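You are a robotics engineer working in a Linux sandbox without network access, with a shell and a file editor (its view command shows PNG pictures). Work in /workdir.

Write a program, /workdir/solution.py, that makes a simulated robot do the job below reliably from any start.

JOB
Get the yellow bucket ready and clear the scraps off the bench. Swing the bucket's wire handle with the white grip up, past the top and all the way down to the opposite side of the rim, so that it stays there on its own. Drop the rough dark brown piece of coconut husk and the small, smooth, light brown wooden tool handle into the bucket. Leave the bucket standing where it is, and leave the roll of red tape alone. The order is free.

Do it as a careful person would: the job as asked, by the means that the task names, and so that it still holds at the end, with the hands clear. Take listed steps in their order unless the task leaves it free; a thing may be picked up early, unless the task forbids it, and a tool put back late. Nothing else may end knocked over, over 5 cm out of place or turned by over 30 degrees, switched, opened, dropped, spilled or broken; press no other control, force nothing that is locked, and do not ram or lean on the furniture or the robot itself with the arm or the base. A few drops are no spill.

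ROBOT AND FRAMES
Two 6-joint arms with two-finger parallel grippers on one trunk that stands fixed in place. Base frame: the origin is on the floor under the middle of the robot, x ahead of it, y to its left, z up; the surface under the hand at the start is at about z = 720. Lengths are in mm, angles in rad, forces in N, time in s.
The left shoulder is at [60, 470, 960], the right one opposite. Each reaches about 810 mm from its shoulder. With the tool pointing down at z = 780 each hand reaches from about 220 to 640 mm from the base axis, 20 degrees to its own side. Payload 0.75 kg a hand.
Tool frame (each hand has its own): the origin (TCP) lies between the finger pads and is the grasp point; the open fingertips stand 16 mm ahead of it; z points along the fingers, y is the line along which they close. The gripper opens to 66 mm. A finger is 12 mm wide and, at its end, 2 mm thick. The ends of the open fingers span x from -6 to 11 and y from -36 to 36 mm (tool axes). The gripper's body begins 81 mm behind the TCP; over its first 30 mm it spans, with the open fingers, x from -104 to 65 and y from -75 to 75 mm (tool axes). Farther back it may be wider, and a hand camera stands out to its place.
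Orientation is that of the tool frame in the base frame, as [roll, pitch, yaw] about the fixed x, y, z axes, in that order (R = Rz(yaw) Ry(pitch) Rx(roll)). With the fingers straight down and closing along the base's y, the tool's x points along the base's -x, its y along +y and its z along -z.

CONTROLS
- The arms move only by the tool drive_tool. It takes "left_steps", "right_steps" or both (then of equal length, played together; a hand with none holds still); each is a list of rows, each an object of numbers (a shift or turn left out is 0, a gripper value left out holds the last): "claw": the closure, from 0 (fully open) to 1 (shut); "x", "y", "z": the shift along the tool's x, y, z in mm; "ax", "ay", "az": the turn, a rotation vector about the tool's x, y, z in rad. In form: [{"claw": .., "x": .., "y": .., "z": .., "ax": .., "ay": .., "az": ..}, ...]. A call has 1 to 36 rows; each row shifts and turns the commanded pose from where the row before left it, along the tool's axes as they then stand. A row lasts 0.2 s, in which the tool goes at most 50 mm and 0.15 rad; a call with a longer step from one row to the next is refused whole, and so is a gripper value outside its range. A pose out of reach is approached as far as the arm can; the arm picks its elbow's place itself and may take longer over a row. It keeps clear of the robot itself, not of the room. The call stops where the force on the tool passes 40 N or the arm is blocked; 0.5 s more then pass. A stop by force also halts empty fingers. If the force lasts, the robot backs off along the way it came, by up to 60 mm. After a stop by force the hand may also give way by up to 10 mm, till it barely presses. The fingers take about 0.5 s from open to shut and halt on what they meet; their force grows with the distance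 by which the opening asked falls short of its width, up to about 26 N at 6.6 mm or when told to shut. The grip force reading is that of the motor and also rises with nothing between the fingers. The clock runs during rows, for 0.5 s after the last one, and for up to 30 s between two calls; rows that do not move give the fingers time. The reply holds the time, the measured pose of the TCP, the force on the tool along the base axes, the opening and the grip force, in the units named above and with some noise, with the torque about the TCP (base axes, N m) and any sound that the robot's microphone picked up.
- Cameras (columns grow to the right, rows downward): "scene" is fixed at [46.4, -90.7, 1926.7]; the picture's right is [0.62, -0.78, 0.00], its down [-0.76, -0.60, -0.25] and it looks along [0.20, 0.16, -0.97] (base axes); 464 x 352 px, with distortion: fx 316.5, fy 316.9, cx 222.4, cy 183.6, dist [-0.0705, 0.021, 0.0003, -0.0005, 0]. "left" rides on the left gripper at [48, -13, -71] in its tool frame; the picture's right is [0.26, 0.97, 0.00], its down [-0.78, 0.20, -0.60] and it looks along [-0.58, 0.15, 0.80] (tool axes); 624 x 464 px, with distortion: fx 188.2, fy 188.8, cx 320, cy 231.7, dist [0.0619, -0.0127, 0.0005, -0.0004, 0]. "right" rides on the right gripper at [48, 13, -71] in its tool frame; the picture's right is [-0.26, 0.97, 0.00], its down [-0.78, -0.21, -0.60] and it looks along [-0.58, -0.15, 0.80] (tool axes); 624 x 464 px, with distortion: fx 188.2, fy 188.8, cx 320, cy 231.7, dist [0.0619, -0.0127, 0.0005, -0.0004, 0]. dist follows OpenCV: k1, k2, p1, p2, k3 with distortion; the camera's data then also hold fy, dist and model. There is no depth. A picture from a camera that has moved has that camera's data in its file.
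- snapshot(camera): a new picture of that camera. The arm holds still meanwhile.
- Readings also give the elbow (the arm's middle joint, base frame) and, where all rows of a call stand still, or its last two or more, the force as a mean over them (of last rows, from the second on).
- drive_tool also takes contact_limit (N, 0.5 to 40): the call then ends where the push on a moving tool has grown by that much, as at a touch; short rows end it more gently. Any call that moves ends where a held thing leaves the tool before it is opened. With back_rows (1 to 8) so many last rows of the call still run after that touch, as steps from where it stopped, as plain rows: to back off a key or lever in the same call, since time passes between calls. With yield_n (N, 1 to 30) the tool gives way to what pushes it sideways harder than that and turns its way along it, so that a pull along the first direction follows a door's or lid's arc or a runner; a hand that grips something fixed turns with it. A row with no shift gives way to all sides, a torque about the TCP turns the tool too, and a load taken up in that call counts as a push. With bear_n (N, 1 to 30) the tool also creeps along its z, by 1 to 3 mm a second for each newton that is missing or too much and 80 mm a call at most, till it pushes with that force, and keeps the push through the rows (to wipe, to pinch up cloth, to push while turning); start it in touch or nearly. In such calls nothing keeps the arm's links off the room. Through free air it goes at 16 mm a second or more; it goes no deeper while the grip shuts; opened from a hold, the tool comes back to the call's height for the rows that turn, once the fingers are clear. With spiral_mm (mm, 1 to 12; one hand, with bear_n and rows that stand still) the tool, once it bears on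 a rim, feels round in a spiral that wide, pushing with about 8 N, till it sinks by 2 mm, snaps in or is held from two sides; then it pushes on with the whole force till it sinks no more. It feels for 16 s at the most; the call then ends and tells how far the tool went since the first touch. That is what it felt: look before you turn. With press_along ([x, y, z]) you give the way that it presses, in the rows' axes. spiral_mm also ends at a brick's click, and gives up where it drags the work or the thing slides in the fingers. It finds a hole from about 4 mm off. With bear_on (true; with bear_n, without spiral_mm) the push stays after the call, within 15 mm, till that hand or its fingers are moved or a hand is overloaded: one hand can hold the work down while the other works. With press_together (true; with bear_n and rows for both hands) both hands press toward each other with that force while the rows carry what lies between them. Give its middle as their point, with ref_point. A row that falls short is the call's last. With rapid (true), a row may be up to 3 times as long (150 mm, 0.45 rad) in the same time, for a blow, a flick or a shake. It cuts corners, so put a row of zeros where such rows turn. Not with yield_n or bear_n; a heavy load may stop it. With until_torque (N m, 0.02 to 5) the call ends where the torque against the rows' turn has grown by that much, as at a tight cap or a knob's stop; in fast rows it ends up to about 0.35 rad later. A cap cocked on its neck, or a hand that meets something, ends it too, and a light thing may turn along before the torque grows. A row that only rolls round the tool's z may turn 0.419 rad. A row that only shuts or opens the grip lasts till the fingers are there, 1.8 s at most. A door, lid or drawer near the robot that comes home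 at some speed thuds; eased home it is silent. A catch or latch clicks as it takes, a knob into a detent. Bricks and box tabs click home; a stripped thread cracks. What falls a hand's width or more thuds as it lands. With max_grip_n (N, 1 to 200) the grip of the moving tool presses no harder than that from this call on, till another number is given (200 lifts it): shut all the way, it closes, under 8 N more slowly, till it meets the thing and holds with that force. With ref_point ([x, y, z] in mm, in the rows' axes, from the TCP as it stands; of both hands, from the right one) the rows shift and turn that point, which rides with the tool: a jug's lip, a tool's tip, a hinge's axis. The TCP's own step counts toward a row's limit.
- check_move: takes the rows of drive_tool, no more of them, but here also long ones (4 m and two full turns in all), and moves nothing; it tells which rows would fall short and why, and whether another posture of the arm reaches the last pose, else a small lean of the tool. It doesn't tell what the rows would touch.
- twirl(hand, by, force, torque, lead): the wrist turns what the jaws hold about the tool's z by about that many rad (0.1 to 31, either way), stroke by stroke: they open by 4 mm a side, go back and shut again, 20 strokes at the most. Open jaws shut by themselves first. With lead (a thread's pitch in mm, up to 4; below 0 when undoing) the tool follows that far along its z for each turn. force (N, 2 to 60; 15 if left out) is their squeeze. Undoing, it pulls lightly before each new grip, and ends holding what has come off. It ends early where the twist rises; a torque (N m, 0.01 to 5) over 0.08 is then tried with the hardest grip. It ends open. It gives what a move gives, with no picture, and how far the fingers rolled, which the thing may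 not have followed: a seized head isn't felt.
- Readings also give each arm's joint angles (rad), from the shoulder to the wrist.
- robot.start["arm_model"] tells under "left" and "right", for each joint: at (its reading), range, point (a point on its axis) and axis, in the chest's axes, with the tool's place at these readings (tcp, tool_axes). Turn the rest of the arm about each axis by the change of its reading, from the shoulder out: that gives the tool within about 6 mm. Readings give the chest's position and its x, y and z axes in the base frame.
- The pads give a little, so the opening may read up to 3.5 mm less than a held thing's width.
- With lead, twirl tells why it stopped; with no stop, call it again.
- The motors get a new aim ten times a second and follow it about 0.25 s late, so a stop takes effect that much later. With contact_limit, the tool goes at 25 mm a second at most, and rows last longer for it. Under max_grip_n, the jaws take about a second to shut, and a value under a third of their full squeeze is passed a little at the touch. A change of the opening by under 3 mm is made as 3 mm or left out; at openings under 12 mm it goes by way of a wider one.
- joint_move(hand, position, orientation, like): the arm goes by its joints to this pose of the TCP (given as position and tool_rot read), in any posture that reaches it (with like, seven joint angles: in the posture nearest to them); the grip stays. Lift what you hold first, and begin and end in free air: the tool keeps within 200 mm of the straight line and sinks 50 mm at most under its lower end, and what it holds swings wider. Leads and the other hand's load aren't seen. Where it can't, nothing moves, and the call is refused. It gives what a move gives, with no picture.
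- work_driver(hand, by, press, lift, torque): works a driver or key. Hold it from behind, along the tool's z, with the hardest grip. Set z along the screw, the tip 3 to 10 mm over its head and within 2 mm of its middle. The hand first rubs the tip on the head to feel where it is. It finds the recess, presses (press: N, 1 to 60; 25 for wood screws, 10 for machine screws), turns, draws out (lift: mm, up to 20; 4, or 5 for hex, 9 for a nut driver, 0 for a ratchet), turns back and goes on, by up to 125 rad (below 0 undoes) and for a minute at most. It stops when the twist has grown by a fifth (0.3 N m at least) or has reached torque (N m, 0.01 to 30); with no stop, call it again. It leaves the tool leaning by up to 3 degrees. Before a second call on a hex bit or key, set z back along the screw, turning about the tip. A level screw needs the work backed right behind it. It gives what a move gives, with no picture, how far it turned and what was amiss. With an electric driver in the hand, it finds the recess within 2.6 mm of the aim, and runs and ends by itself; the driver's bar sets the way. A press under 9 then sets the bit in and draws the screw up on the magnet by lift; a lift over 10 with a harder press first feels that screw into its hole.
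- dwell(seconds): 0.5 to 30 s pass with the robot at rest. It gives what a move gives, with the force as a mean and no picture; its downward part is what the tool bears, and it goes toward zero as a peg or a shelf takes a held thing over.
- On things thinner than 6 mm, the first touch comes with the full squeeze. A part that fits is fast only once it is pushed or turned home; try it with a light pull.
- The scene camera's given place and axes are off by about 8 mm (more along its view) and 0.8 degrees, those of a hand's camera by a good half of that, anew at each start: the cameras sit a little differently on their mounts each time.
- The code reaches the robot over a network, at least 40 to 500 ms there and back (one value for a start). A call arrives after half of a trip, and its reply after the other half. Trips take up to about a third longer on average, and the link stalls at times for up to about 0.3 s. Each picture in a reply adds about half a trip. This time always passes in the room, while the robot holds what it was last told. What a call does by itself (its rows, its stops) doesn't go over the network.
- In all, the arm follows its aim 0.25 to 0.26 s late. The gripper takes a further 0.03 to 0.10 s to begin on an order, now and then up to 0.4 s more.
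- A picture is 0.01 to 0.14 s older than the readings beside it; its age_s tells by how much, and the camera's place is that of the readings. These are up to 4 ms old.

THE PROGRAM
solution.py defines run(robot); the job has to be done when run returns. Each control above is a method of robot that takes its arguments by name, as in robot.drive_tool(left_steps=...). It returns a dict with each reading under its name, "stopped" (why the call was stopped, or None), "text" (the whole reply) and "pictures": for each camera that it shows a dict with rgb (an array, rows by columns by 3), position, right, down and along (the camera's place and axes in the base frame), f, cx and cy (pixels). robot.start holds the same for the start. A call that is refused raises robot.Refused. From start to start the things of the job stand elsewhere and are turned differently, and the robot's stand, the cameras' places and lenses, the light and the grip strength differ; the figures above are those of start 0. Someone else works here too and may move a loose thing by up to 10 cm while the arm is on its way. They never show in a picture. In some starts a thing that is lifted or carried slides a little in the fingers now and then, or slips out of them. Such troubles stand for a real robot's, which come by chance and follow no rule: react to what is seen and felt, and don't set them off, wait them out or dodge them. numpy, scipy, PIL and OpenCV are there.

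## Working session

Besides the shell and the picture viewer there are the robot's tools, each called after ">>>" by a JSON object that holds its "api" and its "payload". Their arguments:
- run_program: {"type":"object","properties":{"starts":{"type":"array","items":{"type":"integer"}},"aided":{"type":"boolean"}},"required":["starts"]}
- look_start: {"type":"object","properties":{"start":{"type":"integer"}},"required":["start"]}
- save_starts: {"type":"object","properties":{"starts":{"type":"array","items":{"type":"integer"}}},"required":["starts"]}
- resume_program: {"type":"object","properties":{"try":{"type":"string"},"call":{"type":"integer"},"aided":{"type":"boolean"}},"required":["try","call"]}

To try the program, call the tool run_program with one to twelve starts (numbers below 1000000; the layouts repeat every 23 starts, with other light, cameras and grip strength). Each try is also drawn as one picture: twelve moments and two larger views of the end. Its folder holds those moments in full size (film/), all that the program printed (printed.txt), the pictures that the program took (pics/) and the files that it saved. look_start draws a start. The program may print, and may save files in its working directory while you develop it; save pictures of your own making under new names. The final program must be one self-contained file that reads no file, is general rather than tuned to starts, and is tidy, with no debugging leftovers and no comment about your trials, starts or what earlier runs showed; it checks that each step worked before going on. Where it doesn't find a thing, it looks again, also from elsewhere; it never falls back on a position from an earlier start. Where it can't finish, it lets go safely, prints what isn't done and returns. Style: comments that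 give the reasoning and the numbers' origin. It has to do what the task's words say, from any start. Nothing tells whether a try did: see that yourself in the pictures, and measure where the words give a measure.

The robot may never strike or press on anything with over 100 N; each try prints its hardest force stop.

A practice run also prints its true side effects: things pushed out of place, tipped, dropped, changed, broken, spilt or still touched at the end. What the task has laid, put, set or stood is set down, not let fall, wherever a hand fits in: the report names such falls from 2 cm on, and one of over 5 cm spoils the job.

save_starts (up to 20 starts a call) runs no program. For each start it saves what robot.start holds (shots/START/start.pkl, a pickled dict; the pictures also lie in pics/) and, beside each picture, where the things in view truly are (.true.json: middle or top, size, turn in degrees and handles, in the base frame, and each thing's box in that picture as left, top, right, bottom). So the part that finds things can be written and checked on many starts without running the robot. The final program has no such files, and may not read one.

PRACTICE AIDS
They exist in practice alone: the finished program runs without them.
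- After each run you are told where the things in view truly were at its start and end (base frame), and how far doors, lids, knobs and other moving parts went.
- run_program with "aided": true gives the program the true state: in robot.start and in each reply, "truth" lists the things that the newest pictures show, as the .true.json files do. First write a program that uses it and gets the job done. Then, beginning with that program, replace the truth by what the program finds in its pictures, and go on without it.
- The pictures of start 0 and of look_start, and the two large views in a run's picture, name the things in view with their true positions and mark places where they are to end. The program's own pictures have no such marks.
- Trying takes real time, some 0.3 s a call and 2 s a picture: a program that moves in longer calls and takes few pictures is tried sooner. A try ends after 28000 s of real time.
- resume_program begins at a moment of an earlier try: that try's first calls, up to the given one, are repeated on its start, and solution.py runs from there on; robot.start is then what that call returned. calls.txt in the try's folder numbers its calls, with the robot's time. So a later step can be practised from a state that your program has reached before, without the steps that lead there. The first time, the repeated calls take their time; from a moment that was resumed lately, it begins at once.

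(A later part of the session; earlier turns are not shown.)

```bash
cd /workdir && ls && cat mk.sh && wc -l src/*.py && cat src/a_head.py src/b_see.py
```

```text
bfit.py
camT.npy
dev.txt
fing.py
fing2.py
gfit.py
kin.py
lg.py
mk.sh
part.py
pics
runs
sh.py
shots
solution.py
src
src_v1
st.py
start0
sw.py
sw2.py
t1.py
t10.py
t11.py
t12.py
t13.py
t14.py
t15.py
t16.py
t17.py
t18.py
t2.py
t3.py
t4.py
t5.py
t6.py
t7.py
t8.py
t9.py
util.py
cd /workdir; cat src/a_head.py src/b_see.py src/c_arm.py src/d_job.py > part.py
if [ "$1" = final ]; then cp part.py solution.py; else cat part.py src/z_dev.py > solution.py; fi
  133 src/a_head.py
  309 src/b_see.py
  274 src/c_arm.py
  406 src/d_job.py
   64 src/z_dev.py
 1186 total
"""Swing a bucket's handle over to the far side and drop two scraps into the bucket.

The scene camera tells roughly where things are. It and the arms' readings are both off by more
than a grasp allows, so each hand first looks at the bucket from several sides, and the joints'
offsets are fitted to its outline. Every last approach is then aimed with the hand's own camera.
The handle is swung in loose jaws, since a firm hold would drag the light bucket about.

Lengths are in mm and angles in rad, unless a comment says degrees. A pose is a pair: the
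TCP's position and the matrix of the tool's axes, both in the base frame.
"""
from contextlib import suppress
from dataclasses import dataclass
from itertools import product

import cv2
import numpy as np
from scipy.ndimage import map_coordinates
from scipy.optimize import least_squares
from scipy.spatial.transform import Rotation

UP = np.array([0.0, 0.0, 1.0])
BENCH = 720.0

# The robot, from its description and its arm model.
SIDE = {"left": 1, "right": -1}
UPPER_ARM, FOREARM, HAND = 305.9, 300.0, 200.0
CRANK = np.arctan2(60, 300)  # the upper arm's lean when its joint reads zero
REACH = 580.0  # shoulder to wrist; in a straighter arm, friction alone reads as nearly 40 N
OPEN = 66.0
TOUCH = 16.0  # N: more than the joints' friction changes by on a straight way
# The joints' ranges less a margin. The wrist stays bent one way, so it never has to flip.
JOINT_MIN = np.array([-2.9, -1.7, 0.3, -2.8, 0.25, -2.8])
JOINT_MAX = np.array([2.9, 1.15, 2.95, 2.8, 2.1, 2.8])
# How far each joint trails its command when it turns backward and forward: three quarters of
# what the readings show, so that making up for it never overshoots.
LAG = np.radians([[-0.2, -1.8, -0.4, -0.2, -0.4, -0.15], [0.2, 0.0, 0.4, 0.2, 0.15, 0.15]])
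# Measured in pictures: the middle of the fingers' ends, and the plate that carries the arms.
TIP = np.array([3.5, 0.0, 16.0])
PLATE_FRONT, PLATE_BOTTOM, PLATE_TOP = 178.0, 785.0, 838.0

# The bucket and its handle, measured in pictures.
FOOT_RADIUS, RIM_RADIUS, RIM_Z = 103.0, 139.0, BENCH + 265
HINGE_Z = BENCH + 245
BAIL_RADIUS = 149.0  # hinge to the middle of the white grip
REST = -3  # degrees: on either side the handle rests this far under the level
GRIP_RADIUS, GRIP_LENGTH = 10.0, 92.0
HOOK_TILT = 12  # degrees: nearly level fingers get under the grip, and the hand clears the plate
PLAY = 9.0  # between the grip and each finger in the swing: more than the hand strays

WOOD, HUSK = "wooden tool handle", "piece of coconut husk"
# Length, width and height for each way of lying: the husk stands on edge or lies flat.
SHAPES = {WOOD: [(75, 25, 25)], HUSK: [(139, 27, 56), (139, 56, 27)]}
SURE = 2.5  # a scrap in full view has a misfit under 2, brown clutter one over 3
HOVER = (55.0, 120.0)  # the hand stops this far from a grasp to look


class Setback(Exception):
    """A step did not work; the caller may look again and repeat it."""


# ---------------------------------------------------------------- geometry

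def unit(v):
    v = np.asarray(v, float)
    return v / np.linalg.norm(v, axis=-1, keepdims=True)


def at_height(point, z):
    return np.array([point[0], point[1], z])


def rotation(vector):
    return Rotation.from_rotvec(vector).as_matrix()


def turn_between(axes, to_axes):
    return Rotation.from_matrix(to_axes @ axes.T).as_rotvec()


def rot_y(a):
    return np.array([[np.cos(a), 0, np.sin(a)], [0, 1, 0], [-np.sin(a), 0, np.cos(a)]])


def rot_z(a):
    return np.array([[np.cos(a), -np.sin(a), 0], [np.sin(a), np.cos(a), 0], [0, 0, 1]])


def tool_axes(pointing, closing):
    z = unit(pointing)
    y = unit(closing - z * np.dot(closing, z))
    return np.column_stack([np.cross(y, z), y, z])


DOWN = tool_axes(-UP, np.array([0, 1, 0]))
CAMERA_DOWN = rot_y(np.radians(30)) @ DOWN  # the camera looks about that much across the fingers


def line(start, end, step=30.0):
    """Poses on the straight way from start (left out) to end, one for each row."""
    shift, turn = end[0] - start[0], turn_between(start[1], end[1])
    n = 1 + int(max(np.linalg.norm(shift) / step, np.linalg.norm(turn) / 0.12))
    return [(start[0] + shift * k / n, rotation(turn * k / n) @ start[1]) for k in range(1, n + 1)]


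def disc(size):
    return cv2.getStructuringElement(cv2.MORPH_ELLIPSE, (size, size))


def morph(mask, operation, size):
    return cv2.morphologyEx(mask.astype(np.uint8), operation, disc(size)) > 0


def blobs(mask, least):
    """The connected parts of a mask with at least so many pixels, largest first."""
    _, labels, stats, _ = cv2.connectedComponentsWithStats(mask.astype(np.uint8))
    areas = stats[1:, cv2.CC_STAT_AREA]
    return [labels == k + 1 for k in np.argsort(-areas) if areas[k] >= least]


def outline(blob):
    contours, _ = cv2.findContours(blob.astype(np.uint8), cv2.RETR_EXTERNAL, cv2.CHAIN_APPROX_NONE)
    return np.vstack(contours)[:, 0]


def pixels(mask):
    return np.argwhere(mask)[:, ::-1]


def sample(image, where, outside=0.0):
    return map_coordinates(image.astype(np.float32), [where[..., 1], where[..., 0]],
                           order=1, cval=outside)


# ---------------------------------------------------------------- seeing

class View:
    """A picture with its camera's geometry and with colours freed of light and cast."""

    def __init__(self, picture):
        self.eye = np.array(picture["position"], float)
        self.axes = np.array([picture["right"], picture["down"], picture["along"]], float)
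        self.focal = np.array([picture["f"], picture.get("fy", picture["f"])])
        self.middle = np.array([picture["cx"], picture["cy"]])
        self.dist = np.array(picture.get("dist", np.zeros(5)), float)
        self.rgb = cv2.GaussianBlur(np.asarray(picture["rgb"], np.float32), (0, 0), 0.8)
        self.blind = np.zeros(self.rgb.shape[:2], bool)  # where the hand's own fingers are

        # Log ratios don't change with brightness, and the grey bench and floor give their zero.
        # As (redness, yellowness) both scraps read (0.19, 0.19), the bucket (0.25, 0.4 to 3),
        # the tape (0.7, 0) and the pale planks behind the bench (0.08, 0.15).
        red, self.light, blue = np.moveaxis(np.log(self.rgb + 6), 2, 0)
        redness, yellowness = red - self.light, self.light - blue
        grey = (abs(redness) < 0.25) & (abs(yellowness) < 0.25)
        grey &= (self.rgb[..., 1] > 60) & (self.rgb[..., 1] < 215)
        self.redness = redness - (np.median(redness[grey]) if grey.any() else 0)
        self.yellowness = yellowness - (np.median(yellowness[grey]) if grey.any() else 0)
        self.glare = self.rgb[..., 1] > max(195, 0.92 * np.percentile(self.rgb[..., 1], 99.9))
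        least = np.where(self.glare, 0.12, 0.35)  # overexposed yellow is pale
        self.yellow = (self.yellowness > least) & (self.yellowness > 1.8 * self.redness)
        self.yellow &= self.redness > -0.15

    def _distort(self, xy):
        k1, k2, p1, p2, k3 = self.dist
        x, y = xy[..., 0], xy[..., 1]
        r2 = np.minimum(x * x + y * y, 5.0)  # past the corners the polynomial folds back
        gain = 1 + r2 * (k1 + r2 * (k2 + r2 * k3))
        return np.stack([x * gain + 2 * p1 * x * y + p2 * (r2 + 2 * x * x),
                         y * gain + 2 * p2 * x * y + p1 * (r2 + 2 * y * y)], -1)

    def project(self, points):
        local = (points - self.eye) @ self.axes.T
        xy = np.clip(local[..., :2] / np.maximum(local[..., 2:], 1e-3), -9, 9)
        return self._distort(xy) * self.focal + self.middle

    def rays(self, where):
        seen = (where - self.middle) / self.focal
        xy = seen.copy()
        for _ in range(12):
            xy += seen - self._distort(xy)
        return unit(np.c_[xy, np.ones(len(xy))] @ self.axes)

    def on_level(self, where, z):
        rays = self.rays(where)
        return self.eye + rays * (z - self.eye[2]) / np.minimum(rays[:, 2:], -1e-3)


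def finger_edges(sign):
    """One open finger's outline as its camera sees it: its end, its pad's edge and its back's.

    Each edge is given by points and by the way out of the finger, in tool axes. The slopes
    come from a fit to pictures of the fingers.
    """
    end = [[x, sign * 33, 16] for x in np.linspace(0, 7, 8)]
    pad = [[-1.3 - 0.356 * s, sign * (33 + 0.097 * s), 16 - s] for s in np.linspace(1, 40, 12)]
    back = [[8.3 + 0.197 * s, sign * (35.6 + 0.44 * s), 16 - s] for s in np.linspace(1, 28, 12)]
    return [(np.array(end), [0, -0.5 * sign, 0.85]), (np.array(pad), [-0.7, -0.7 * sign, 0]),
            (np.array(back), [0.7, 0.7 * sign, 0])]


def measure_mount(view, pose):
    """How far a hand's camera sits from its given place (tool axes), and what its fingers hide.

    The camera is shifted until the fingers' known outline lies on dark-to-light edges.
    """
    position, axes = pose
    edges = finger_edges(1) + finger_edges(-1)
    points = np.vstack([p for p, _ in edges])
    outward = np.vstack([np.tile(out, (len(p), 1)) for p, out in edges])

    def seen(local):
        return view.project(position + local @ axes.T)

    shift = np.zeros(3)
    for count, step, width in ((9, 2.0, 1.5), (5, 0.6, 0.7), (4, 0.2, 0.5)):
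        shifts = shift + step * np.array(list(product(range(-count, count + 1), repeat=3)))
        light = cv2.GaussianBlur(view.light, (0, 0), 1.3 * width)
        local = points - shifts[:, None]
        contrast = (sample(light, seen(local + width * outward))
                    - sample(light, seen(local - width * outward)))
        shift = shifts[np.tanh(contrast / 0.8).mean(1).argmax()]

    blind = np.zeros(view.blind.shape, np.uint8)
    for sign in (1, -1):
        end, pad, back = (seen(p - shift) for p, _ in finger_edges(sign))
        far = [edge[0] + 15 * (edge[-1] - edge[0]) for edge in (pad, back)]
        cv2.fillConvexPoly(blind, cv2.convexHull(np.int32(np.vstack([end, pad, back, *far]))), 1)
    return shift, morph(blind, cv2.MORPH_DILATE, 7)


def find_bucket(view):
    """The middle of the bucket's rim in a view from above, or None.

    A circle of the rim's size is laid on the yellow outline; an arm may hide half of it.
    """
    parts = blobs(morph(view.yellow & ~view.blind, cv2.MORPH_OPEN, 5), 500)
    if not parts:
        return None
    edge = view.on_level(outline(parts[0]), RIM_Z)[:, :2]
    centres = edge.mean(0) + np.array(list(product(range(-140, 141, 4), repeat=2)))
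    votes = (abs(np.linalg.norm(edge[::2] - centres[:, None], axis=2) - RIM_RADIUS) < 5).sum(1)
    fit = least_squares(lambda c: np.linalg.norm(edge - c, axis=1) - RIM_RADIUS,
                        centres[votes.argmax()], loss="cauchy", f_scale=4)
    spokes = (edge - fit.x)[abs(fit.fun) < 8]
    sectors = np.unique(np.degrees(np.arctan2(spokes[:, 1], spokes[:, 0])) // 10)
    return at_height(fit.x, RIM_Z) if len(sectors) >= 18 else None


def outline_rays(view):
    """Rays through the bucket's outline, where neither fingers nor the picture's edge cut it."""
    yellow = morph((view.yellow | view.glare) & ~view.blind, cv2.MORPH_OPEN, 5)
    yellow = morph(yellow, cv2.MORPH_CLOSE, 11)
    parts = blobs(yellow, 2000)
    edge = outline(parts[0])[::4] if parts else np.zeros((0, 2), int)
    free = np.zeros_like(yellow)
    free[3:-60, 3:-3] = True  # the hand's body fills the lowest rows
    free &= ~morph(view.blind, cv2.MORPH_DILATE, 15)
    return view.rays(edge[free[edge[:, 1], edge[:, 0]]])


def outline_misses(eye, rays, bucket):
    """The angle by which each ray passes outside the bucket, which is a cone with a lip."""
    turns = np.radians(np.arange(0, 360, 6))
    circle = np.c_[np.cos(turns), np.sin(turns), 0 * turns]
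    misses = []
    for rings in (((FOOT_RADIUS, BENCH + 3), (RIM_RADIUS - 6, RIM_Z)),
                  ((RIM_RADIUS + 1, RIM_Z - 11), (RIM_RADIUS - 1, RIM_Z))):
        points = unit(np.vstack([at_height(bucket, z) + r * circle for r, z in rings]) - eye)
        facing = points @ tool_axes(points.mean(0), points[0])
        flat = np.float32(facing[:, :2] / np.maximum(facing[:, 2:], 0.01))
        hull = points[cv2.convexHull(flat, returnPoints=False)[:, 0]]
        misses.append((rays @ unit(np.cross(np.roll(hull, -1, 0), hull)).T).max(1))
    return np.min(misses, 0)


def find_swing_direction(view, bucket):
    """The level direction from a grip that rests on the near side to the bucket's middle, or None.

    From above, the grip is a pale stretch of 34 degrees on a ring just outside the rim.
    """
    headings = np.arange(-75, 76)

    def pale(radii, offsets):
        turns = np.radians(headings + np.array(offsets)[:, None])
        ring = np.multiply.outer(radii, np.stack([np.cos(turns), np.sin(turns), 0 * turns], -1))
        blue = sample(view.rgb[..., 2], view.project(at_height(bucket, HINGE_Z) - ring))
        return np.log(blue.mean((0, 1)) + 20)  # yellow has next to no blue

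    on, outside = range(150, 159, 2), range(168, 175, 2)
    steps = [pale(on, s * np.arange(12, 17)) - pale(on, s * np.arange(18, 23)) for s in (1, -1)]
    steps.append(pale(on, range(-14, 15)) - pale(outside, range(-14, 15)))
    score = np.cbrt(np.clip(steps, 0, None).prod(0))
    heading = np.radians(headings[score.argmax()])
    return np.array([np.cos(heading), np.sin(heading), 0]) if score.max() > 0.14 else None


def find_grip(view, guess, along):
    """The middle of the grip, seen square on against the bucket's yellow wall, or None.

    A rounded bar of the grip's size is fitted to its outline, which also gives the distance.
    """
    # White has much blue; the wall and the shadow under the lip have next to none. The edge lies
    # about halfway between the most and the least blue around it.
    blue = view.rgb[..., 2]
    most, least = cv2.dilate(blue, disc(7)), cv2.erode(blue, disc(11))
    bar = (view.yellowness < 0.6) & (blue > 30) & ~view.blind
    bar &= (blue > 0.4 * most + 0.6 * least) | ~morph(view.yellow | ~bar, cv2.MORPH_DILATE, 5)
    bar &= morph(view.yellow, cv2.MORPH_CLOSE, 61)
    near_wall = morph(morph(view.yellow & ~view.blind, cv2.MORPH_OPEN, 5), cv2.MORPH_DILATE, 19)
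    width = 2 * GRIP_RADIUS * view.focal[0] / np.linalg.norm(guess - view.eye)
    half = GRIP_LENGTH / 2 - GRIP_RADIUS

    def misses(values, rays):
        """By how many pixels each ray misses the bar's outline, and where along the bar."""
        axis, centre = unit(along + values[3] * UP), values[:3] - view.eye
        offset, slope = np.cross(rays, centre), np.cross(rays, axis)
        place = np.clip(-(offset * slope).sum(1) / (slope * slope).sum(1), -half, half)[:, None]
        miss = np.linalg.norm(offset + place * slope, axis=1) - GRIP_RADIUS
        return miss / np.linalg.norm(centre + place * axis, axis=1) * view.focal[0], place

    # An opening by over half of the grip's width takes the wire off it.
    for blob in blobs(morph(bar, cv2.MORPH_OPEN, int(0.6 * width) | 1), 400):
        edge = outline(blob)
        edge = edge[sample(near_wall, edge) > 0.5]
        if len(edge) < 80:
            continue
        rays = view.rays(edge)
        start = view.eye + unit(rays.mean(0)) * np.linalg.norm(guess - view.eye)
        fit = least_squares(lambda v: misses(v, rays)[0], [*start, 0], loss="soft_l1")
        place = misses(fit.x, rays)[1][abs(fit.fun) < 2]
        both_ends = min((place == half).sum(), (place == -half).sum()) >= 8
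        if both_ends and np.median(abs(fit.fun)) < 1.5 and np.linalg.norm(fit.x[:3] - guess) < 70:
            return fit.x[:3]
    return None


def sees_wire_down(view, bucket, side):
    """Whether a view of a lug shows the wire running from it, under the lip, toward that side.

    A handle that stayed up by 15 degrees would pass over the band that is searched.
    """
    # The wire is greyer and darker than the wall beside it; a highlight is greyer but lighter.
    red = np.log(view.rgb[..., 0] + 6)
    wall_yellowness, wall_red = (cv2.morphologyEx(m, cv2.MORPH_CLOSE, disc(11))
                                 for m in (view.yellowness, red))
    wire = (view.yellowness < 0.6 * wall_yellowness) & (red < wall_red - 0.06)
    wire &= (wall_yellowness > 0.35) & ~view.blind
    lug = np.cross(UP, side) * np.sign(np.cross(UP, side) @ (view.eye - bucket))
    turns = np.radians(np.arange(10, 30))[:, None]
    path = at_height(bucket, HINGE_Z) + BAIL_RADIUS * (np.cos(turns) * lug + np.sin(turns) * side)
    band = path + np.arange(-16, 7, 2)[:, None, None] * UP
    return sample(wire, view.project(band)).max(0).mean() > 0.5


def sees_inside(view, bucket, kind):
    """Whether a view from over the bucket shows a brown patch in it as long as this scrap."""
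    cells = np.stack(np.meshgrid(*[np.arange(-130, 131, 2.0)] * 2, [0]), -1)[:, :, 0]
    where = view.project(at_height(bucket, BENCH + 20) + cells)
    floor = (np.linalg.norm(cells, axis=2) < 120) & (sample(view.blind, where, outside=1) < 0.3)
    # In light or shade, a scrap has about half as much green over blue as the floor around it.
    colour = sample(view.rgb[..., 1] - view.rgb[..., 2], where)
    dull = colour < 0.62 * cv2.morphologyEx(colour, cv2.MORPH_CLOSE, disc(45))
    dull &= floor & (sample(view.glare, where) < 0.5)  # glare is dull too
    return any(2 * max(cv2.minAreaRect(outline(blob))[1]) > SHAPES[kind][0][0] - 25
               for blob in blobs(morph(dull, cv2.MORPH_OPEN, 7), 120))


@dataclass
class Scrap:
    centre: np.ndarray
    along: np.ndarray
    size: tuple
    misfit: float  # about 1 when the outline has just the expected size
    whole: bool  # False when part of it may be hidden


# The part of the bench that the arms can reach, as a map with cells of 2 mm.
BENCH_MAP = np.stack(np.meshgrid(np.arange(130, 700, 2.0), np.arange(-700, 600, 2.0),
                                 [BENCH + 20], indexing="ij"), -1)[:, :, 0]


def find_tape(view):
    """The middle of the red tape, a ring 62 mm wide, or None."""
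    red = (view.redness > 0.4) & (abs(view.yellowness) < 0.15) & ~view.blind
    for blob in blobs(sample(red, view.project(BENCH_MAP)) > 0.5, 250):
        points = BENCH_MAP[blob]
        spokes = np.linalg.norm(points - points.mean(0), axis=1)
        if 18 < spokes.mean() < 34 and spokes.max() < 50:
            return points.mean(0)
    return None


def find_scraps(view, kind):
    """Brown patches on the grey bench that have this scrap's size and shade, best first."""
    where = view.project(BENCH_MAP)
    redness, yellowness, light = (sample(m, where) for m in
                                  (view.redness, view.yellowness, view.light))
    # The blurred fringes of the bucket and the tape pass through brown, so they count as hidden.
    vivid = morph((view.yellowness > 0.7) | (view.redness > 0.5), cv2.MORPH_OPEN, 3)
    hidden = sample(view.blind | morph(vivid, cv2.MORPH_DILATE, 5), where, outside=1) > 0.3
    # Orange cables would join up with a scrap near them. Seen sharply they are redder than a
    # scrap; blurred, their coil is a patch over 100 mm wide.
    coloured = (redness + yellowness > 0.2) & ~hidden
    cable = coloured & (redness > 0.31) & (light > np.median(view.light[~view.blind]) - 0.1)
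    coil = morph(morph(coloured, cv2.MORPH_CLOSE, 27), cv2.MORPH_OPEN, 51)
    unclear = hidden | coil | morph(cable, cv2.MORPH_DILATE, 11)
    bench = (redness + yellowness < 0.17) & ~unclear
    brown = (redness > 0.11) & (yellowness > 0.09) & (redness < yellowness + 0.1) & ~unclear
    brown = morph(morph(brown, cv2.MORPH_CLOSE, 3), cv2.MORPH_OPEN, 5)
    found = []
    for blob in blobs(brown, 100):
        around = morph(blob, cv2.MORPH_DILATE, 17) & ~morph(blob, cv2.MORPH_DILATE, 5) & ~hidden
        if around.sum() < 50 or bench[around].mean() < 0.5:
            continue
        if not (0.14 < np.median(redness[blob]) < 0.3 and np.median(yellowness[blob]) < 0.45):
            continue
        # The wood is about 0.3 lighter than the bench around it, the husk 0.4 darker.
        shade = np.median(light[blob]) - np.median(light[around])
        darkest, lightest = (0.15, 0.8) if kind == WOOD else (-1.0, -0.05)
        wrong_shade = max(0, darkest - shade, shade - lightest)
        # A heap of red and yellow cable is brown only on average, and ragged in outline.
        mottle = np.subtract(*np.percentile((redness - yellowness)[blob], [75, 25]))
        ragged = max(0, 1 - blob.sum() / cv2.contourArea(cv2.convexHull(outline(blob))))
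        whole = not (morph(blob, cv2.MORPH_DILATE, 5) & unclear).any()
        for size in SHAPES[kind]:
            rays = BENCH_MAP[blob] - view.eye
            points = view.eye + rays * (BENCH + size[2] / 2 - view.eye[2]) / rays[:, 2:]
            # Taken as an ellipsoid, a slanting view adds a known part of its height to its spread.
            slant = rays.mean(0)[:2] / rays.mean(0)[2] * size[2] / 4
            spread = np.cov(points[:, :2].T)
            along = np.linalg.eigh(spread - np.outer(slant, slant))[1][:, 1]
            across = np.array([-along[1], along[0]])
            longer, wider = (np.log(np.sqrt(d @ spread @ d) / np.hypot(extent / 4, d @ slant))
                             for d, extent in ((along, size[0]), (across, size[1])))
            if not whole:
                longer, wider = max(longer, longer / 3), max(wider, wider / 2)
            misfit = np.linalg.norm([longer / 0.12, wider / 0.2, wrong_shade / 0.08,
                                     mottle / 0.04, ragged / 0.08, not whole])
            if misfit < 3.5:
                found.append(Scrap(points.mean(0), at_height(along, 0), size, misfit, whole))
    return sorted(found, key=lambda scrap: scrap.misfit)
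```

```bash
cd /workdir && cat src/c_arm.py
```

```text
# ---------------------------------------------------------------- arms and free space

def shoulder(hand):
    return np.array([60.0, 470.0 * SIDE[hand], 960.0])


def rest_pose(hand):
    return np.array([300.0, 470.0 * SIDE[hand], 1140.0]), DOWN


def elbow_at(hand, joints):
    return shoulder(hand) + UPPER_ARM * (rot_z(joints[0]) @ rot_y(joints[1] + CRANK))[:, 2]


def pose_at(hand, joints):
    forearm = rot_z(joints[0]) @ rot_y(joints[1] + joints[2])
    axes = forearm @ rot_z(joints[3]) @ rot_y(joints[4]) @ rot_z(joints[5])
    return elbow_at(hand, joints) + FOREARM * forearm[:, 2] + HAND * axes[:, 2], axes


def joints_for(hand, pose):
    """The six joint angles for a pose, elbow up; a pose out of reach gives a straight arm."""
    wrist = pose[0] - HAND * pose[1][:, 2] - shoulder(hand)
    far = np.clip(np.linalg.norm(wrist), 50, UPPER_ARM + FOREARM - 0.01)
    heading, slope = np.arctan2(wrist[1], wrist[0]), np.arctan2(np.hypot(*wrist[:2]), wrist[2])
    upper = slope - np.arccos((UPPER_ARM**2 + far**2 - FOREARM**2) / (2 * UPPER_ARM * far)) - CRANK
    fore = slope + np.arccos((FOREARM**2 + far**2 - UPPER_ARM**2) / (2 * FOREARM * far))
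    m = (rot_z(heading) @ rot_y(fore)).T @ pose[1]
    return np.array([heading, upper, fore - upper, np.arctan2(m[1, 2], m[0, 2]),
                     np.arccos(np.clip(m[2, 2], -1, 1)), np.arctan2(m[2, 1], -m[2, 0])])


def reachable(hand, pose):
    if np.linalg.norm(pose[0] - HAND * pose[1][:, 2] - shoulder(hand)) > REACH:
        return False
    joints = joints_for(hand, pose)
    return bool((joints > JOINT_MIN).all() and (joints < JOINT_MAX).all())


def hand_balls(hand, opening=OPEN, load=()):
    """Balls (x, y, z, radius in tool axes) that cover a hand; the first six are its fingers."""
    finger = [(3.5, 2, 11, 5), (2, 7, -4, 11), (0, 16, -29, 18), (0, 20, -54, 24), (0, 18, -85, 26)]
    balls = [(x, s * (opening / 2 + y), z, r) for x, y, z, r in finger for s in (1, -1)]
    balls += [(0, 40, -100, 32), (0, -40, -100, 32),  # the fingers' rail
              (48, -13 * SIDE[hand], -75, 20),  # the camera
              (-45, 0, -118, 28), (-82, 0, -112, 36),  # the bracket opposite to it
              (0, 0, -140, 45), (0, 0, -HAND, 45)]  # the motor and the wrist
    return np.array([*balls, *load], float)


class Room:
    """What the arms have to keep clear of."""

    def __init__(self):
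        self.bucket = None
        self.tape = None

    def gaps(self, centres, radii):
        """Each ball's distance from the robot's plate, the bucket and the tape."""
        x, z = centres[:, 0], centres[:, 2]
        gaps = [np.hypot(np.maximum(x - PLATE_FRONT, 0), z - np.clip(z, PLATE_BOTTOM, PLATE_TOP))]
        if self.bucket is not None:
            r = np.linalg.norm((centres - self.bucket)[:, :2], axis=1)
            wall = np.interp(z, [BENCH, RIM_Z], [FOOT_RADIUS, RIM_RADIUS - 6])
            gaps.append(np.hypot(r - wall, np.maximum(z - RIM_Z, 0)) - 2)
            gaps.append(np.hypot(r - RIM_RADIUS - 3, z - HINGE_Z - 5) - 14)  # lip and handle
        if self.tape is not None:
            r = np.linalg.norm((centres - self.tape)[:, :2], axis=1)
            gaps.append(np.hypot(np.maximum(r - 31, 0), np.maximum(z - BENCH - 19, 0)))
        return np.min(gaps, 0) - radii

    def clearance(self, hand, pose, balls, bench=True):
        """The least distance of a hand and its forearm from anything, with or without the bench."""
        centres, radii = pose[0] + balls[:, :3] @ pose[1].T, balls[:, 3]
        # The arm's own base is a post about 150 mm wide up to just over the shoulder.
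        post = centres - shoulder(hand)
        own = np.hypot(np.hypot(post[:, 0], post[:, 1]), np.maximum(post[:, 2], 0)) - 75 - radii
        forearm = np.linspace(pose[0] - HAND * pose[1][:, 2],
                              elbow_at(hand, joints_for(hand, pose)), 7)
        centres, radii = np.vstack([centres, forearm]), np.r_[radii, [38.0] * 7]
        least = min(self.gaps(centres, radii).min(), own.min())
        return min(least, (centres[:, 2] - radii).min() - BENCH) if bench else least


class Arm:
    """One arm with its hand and camera.

    The joints are soft and stick, so the hand rests up to 2 cm off its command. Every move is
    therefore reckoned from the measured pose: an offset that stays the same then drops out.
    """

    def __init__(self, robot, hand, room):
        self.robot, self.hand, self.room = robot, hand, room
        self.offsets = np.zeros(6)  # the true joint angles less the read ones
        self.lag = np.zeros(6)  # the commanded joint angles less the read ones
        self.mount_shift = self.blind = None
        self.load = ()  # balls around what the hand holds
        self._read(robot.start)
        self.row_axes = self.reading[1]  # rows are given in the axes of the commanded pose

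    def _read(self, reply):
        axes = Rotation.from_euler("xyz", reply[f"{self.hand}_tool_rot"]).as_matrix()
        self.reading = np.array(reply[f"{self.hand}_position"], float), axes
        self.joints = joints_for(self.hand, self.reading)
        self.gap = reply[f"{self.hand}_finger_gap"]
        self.push = float(-axes[:, 2] @ reply[f"{self.hand}_ft_force"])

    def _drive(self, rows, **options):
        try:
            reply = self.robot.drive_tool(**{f"{self.hand}_steps": rows}, **options)
        except self.robot.Refused as refusal:
            self._halt(f"a move was refused: {refusal}")
        self._read(reply)
        if reply["stopped"]:
            self._halt(reply["stopped"])

    def _halt(self, why):
        self.row_axes, self.lag = self.reading[1], np.zeros(6)  # a stop resets the command
        raise Setback(why)

    @property
    def pose(self):
        return pose_at(self.hand, self.joints + self.offsets)

    def move(self, poses, opening=None, **options):
        """Pass through the poses, leading each joint by the lag for the way that it turns."""
        rows, joints, lag, axes = [], self.joints, self.lag, self.row_axes
        last = pose_at(self.hand, joints + lag)
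        for pose in poses:
            wanted = joints_for(self.hand, pose) - self.offsets
            joints, lag = wanted, np.clip(lag + 5 * (wanted - joints), *LAG)
            for aim in line(last, pose_at(self.hand, joints + lag), 45):
                turn = turn_between(last[1], aim[1])
                values = [*((aim[0] - last[0]) @ axes), *(turn @ axes)]
                rows.append(dict(zip(("x", "y", "z", "ax", "ay", "az"), map(float, values))))
                axes, last = rotation(turn) @ axes, aim
        if opening is not None:
            rows[0]["claw"] = float(1 - opening / OPEN)
        for first in range(0, len(rows), 36):
            self._drive(rows[first:first + 36], **options)
        if np.linalg.norm(turn_between(axes, self.reading[1])) > 0.17:
            self._halt(f"the {self.hand} arm fell short")
        self.row_axes, self.lag = axes, np.clip(joints + lag - self.joints, *LAG)

    def straight(self, pose, step=30.0, **options):
        self.move(line(self.pose, pose, step), **options)

    def feel_forward(self, most):
        """Go on along the fingers until they touch, then take the weight off them.

        The arm is as stiff as 3 N a millimetre, and fingers that close under a load jam.
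        """
        free = self.push
        for _ in range(round(most / 2)):
            self._drive([{"z": 2.0}])
            if self.push > free + 4:
                position, axes = self.pose
                self.straight((position + 2.5 * UP, axes))  # hardly more than the joints' slack
                return

    def settle(self, pose, within=3.0, step=15.0):
        """Go straight to a pose, then work off what the joints' friction has left over."""
        for _ in range(4):
            self.straight(pose, step)
            if self.distance_to(pose) < within:
                return
        if self.distance_to(pose) > within + 6:
            raise Setback(f"the {self.hand} hand doesn't get to its place")

    def distance_to(self, pose):
        return np.linalg.norm(self.pose[0] - pose[0])

    def fingers(self, opening, force=200):
        self.move([self.pose], opening, max_grip_n=force)

    def release(self):
        self.load = ()
        if self.gap < OPEN - 3:
            self.fingers(OPEN)

    def holds(self):
        """Whether the shut fingers are kept apart; neither scrap is under 20 mm thick."""
        return bool(self.load) and self.gap > 10

    def travel(self, goal, margin=45.0):
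        """Go to a distant pose by turning the joints evenly, over a detour if there is no room."""
        balls = hand_balls(self.hand, self.gap, self.load)

        def clearance(pose):
            return self.room.clearance(self.hand, pose, balls)

        def way_through(stops):
            poses = []
            for start, end in zip(stops, stops[1:]):
                a, b = joints_for(self.hand, start), joints_for(self.hand, end)
                fine = [pose_at(self.hand, q) for q in np.linspace(a, b, 9)]
                rows = 8 * max(max(np.linalg.norm(q[0] - p[0]) / 32,
                                   np.linalg.norm(turn_between(p[1], q[1])) / 0.11)
                               for p, q in zip(fine, fine[1:]))
                poses += [pose_at(self.hand, q) for q in np.linspace(a, b, int(rows) + 2)[1:]]
            return poses

        def ways_out(pose):
            back = -pose[1][:, 2]
            shifts = (90 * back, 120 * UP, 60 * back + 160 * UP, 280 * UP, 120 * back + 240 * UP)
            outs = [(pose[0] + shift, pose[1]) for shift in shifts]
            return [[]] + [[out] for out in outs if reachable(self.hand, out)]

        enough = min(margin, clearance(self.pose) - 2, clearance(goal) - 2)
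        routes = product(ways_out(self.pose), ([], [rest_pose(self.hand)]), ways_out(goal))
        ways = sorted((way_through([self.pose, *a, *b, *c, goal]) for a, b, c in routes), key=len)
        best, best_room = None, min(10.0, enough - 3)
        for way in ways:
            room = min(map(clearance, way))
            if room > best_room:
                best, best_room = way, room
            if room >= enough:
                break
        if best is None:
            raise Setback(f"no free way for the {self.hand} arm")
        self.move(best)

    def park(self):
        goal = rest_pose(self.hand)
        if self.distance_to(goal) > 70 or np.linalg.norm(turn_between(self.pose[1], goal[1])) > 0.2:
            self.travel(goal)

    def look(self):
        """A view from the open hand. The first one, taken over the bench, measures the mount."""
        self.move([self.pose])  # a row at rest, so that the picture is as new as the readings
        view = View(self.robot.snapshot(camera=self.hand)["pictures"][self.hand])
        if self.blind is None:
            self.mount_shift, self.blind = measure_mount(view, self.reading)
        position, axes = self.pose
        eye = (view.eye - self.reading[0]) @ self.reading[1] + self.mount_shift
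        view.eye, view.axes = position + axes @ eye, view.axes @ self.reading[1] @ axes.T
        view.blind = self.blind
        return view

    def look_from(self, pose):
        self.travel(pose)
        return self.look()


def fit_offsets(sightings, guess):
    """Both arms' joint offsets and the bucket's place, such that all its outlines agree.

    A sighting is a hand, its joint angles, and its camera's place and outline rays in tool axes.
    """
    def unpack(values):
        offsets = dict(zip(SIDE, np.radians(values[:12]).reshape(2, 6)))
        return offsets, guess + at_height(values[12:], 0)

    def misses(values):
        offsets, bucket = unpack(values)
        for hand, joints, eye, rays in sightings:
            position, axes = pose_at(hand, joints + offsets[hand])
            yield np.degrees(outline_misses(position + axes @ eye, rays @ axes.T, bucket))

    # The long links are off by about a degree, the wrists by three, the scene camera by 15 mm.
    usual = np.array(2 * [1, 1, 1, 3, 3, 3] + [15, 15])

    def errors(values, scale):
        miss = np.concatenate(list(misses(values))) / scale
        return np.r_[np.sign(miss) * np.sqrt(np.log1p(miss**2)) / 3, values / usual]

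    values = np.zeros(14)
    for scale in (3, 1, 0.35):  # degrees; a ray that misses by far more is a cable or a highlight
        values = least_squares(errors, values, args=(scale,), x_scale=usual, max_nfev=25).x
    if np.median(np.concatenate(list(misses(values)))**2) > 0.5**2:
        raise Setback("the hands' views of the bucket don't agree")
    return unpack(values)
```

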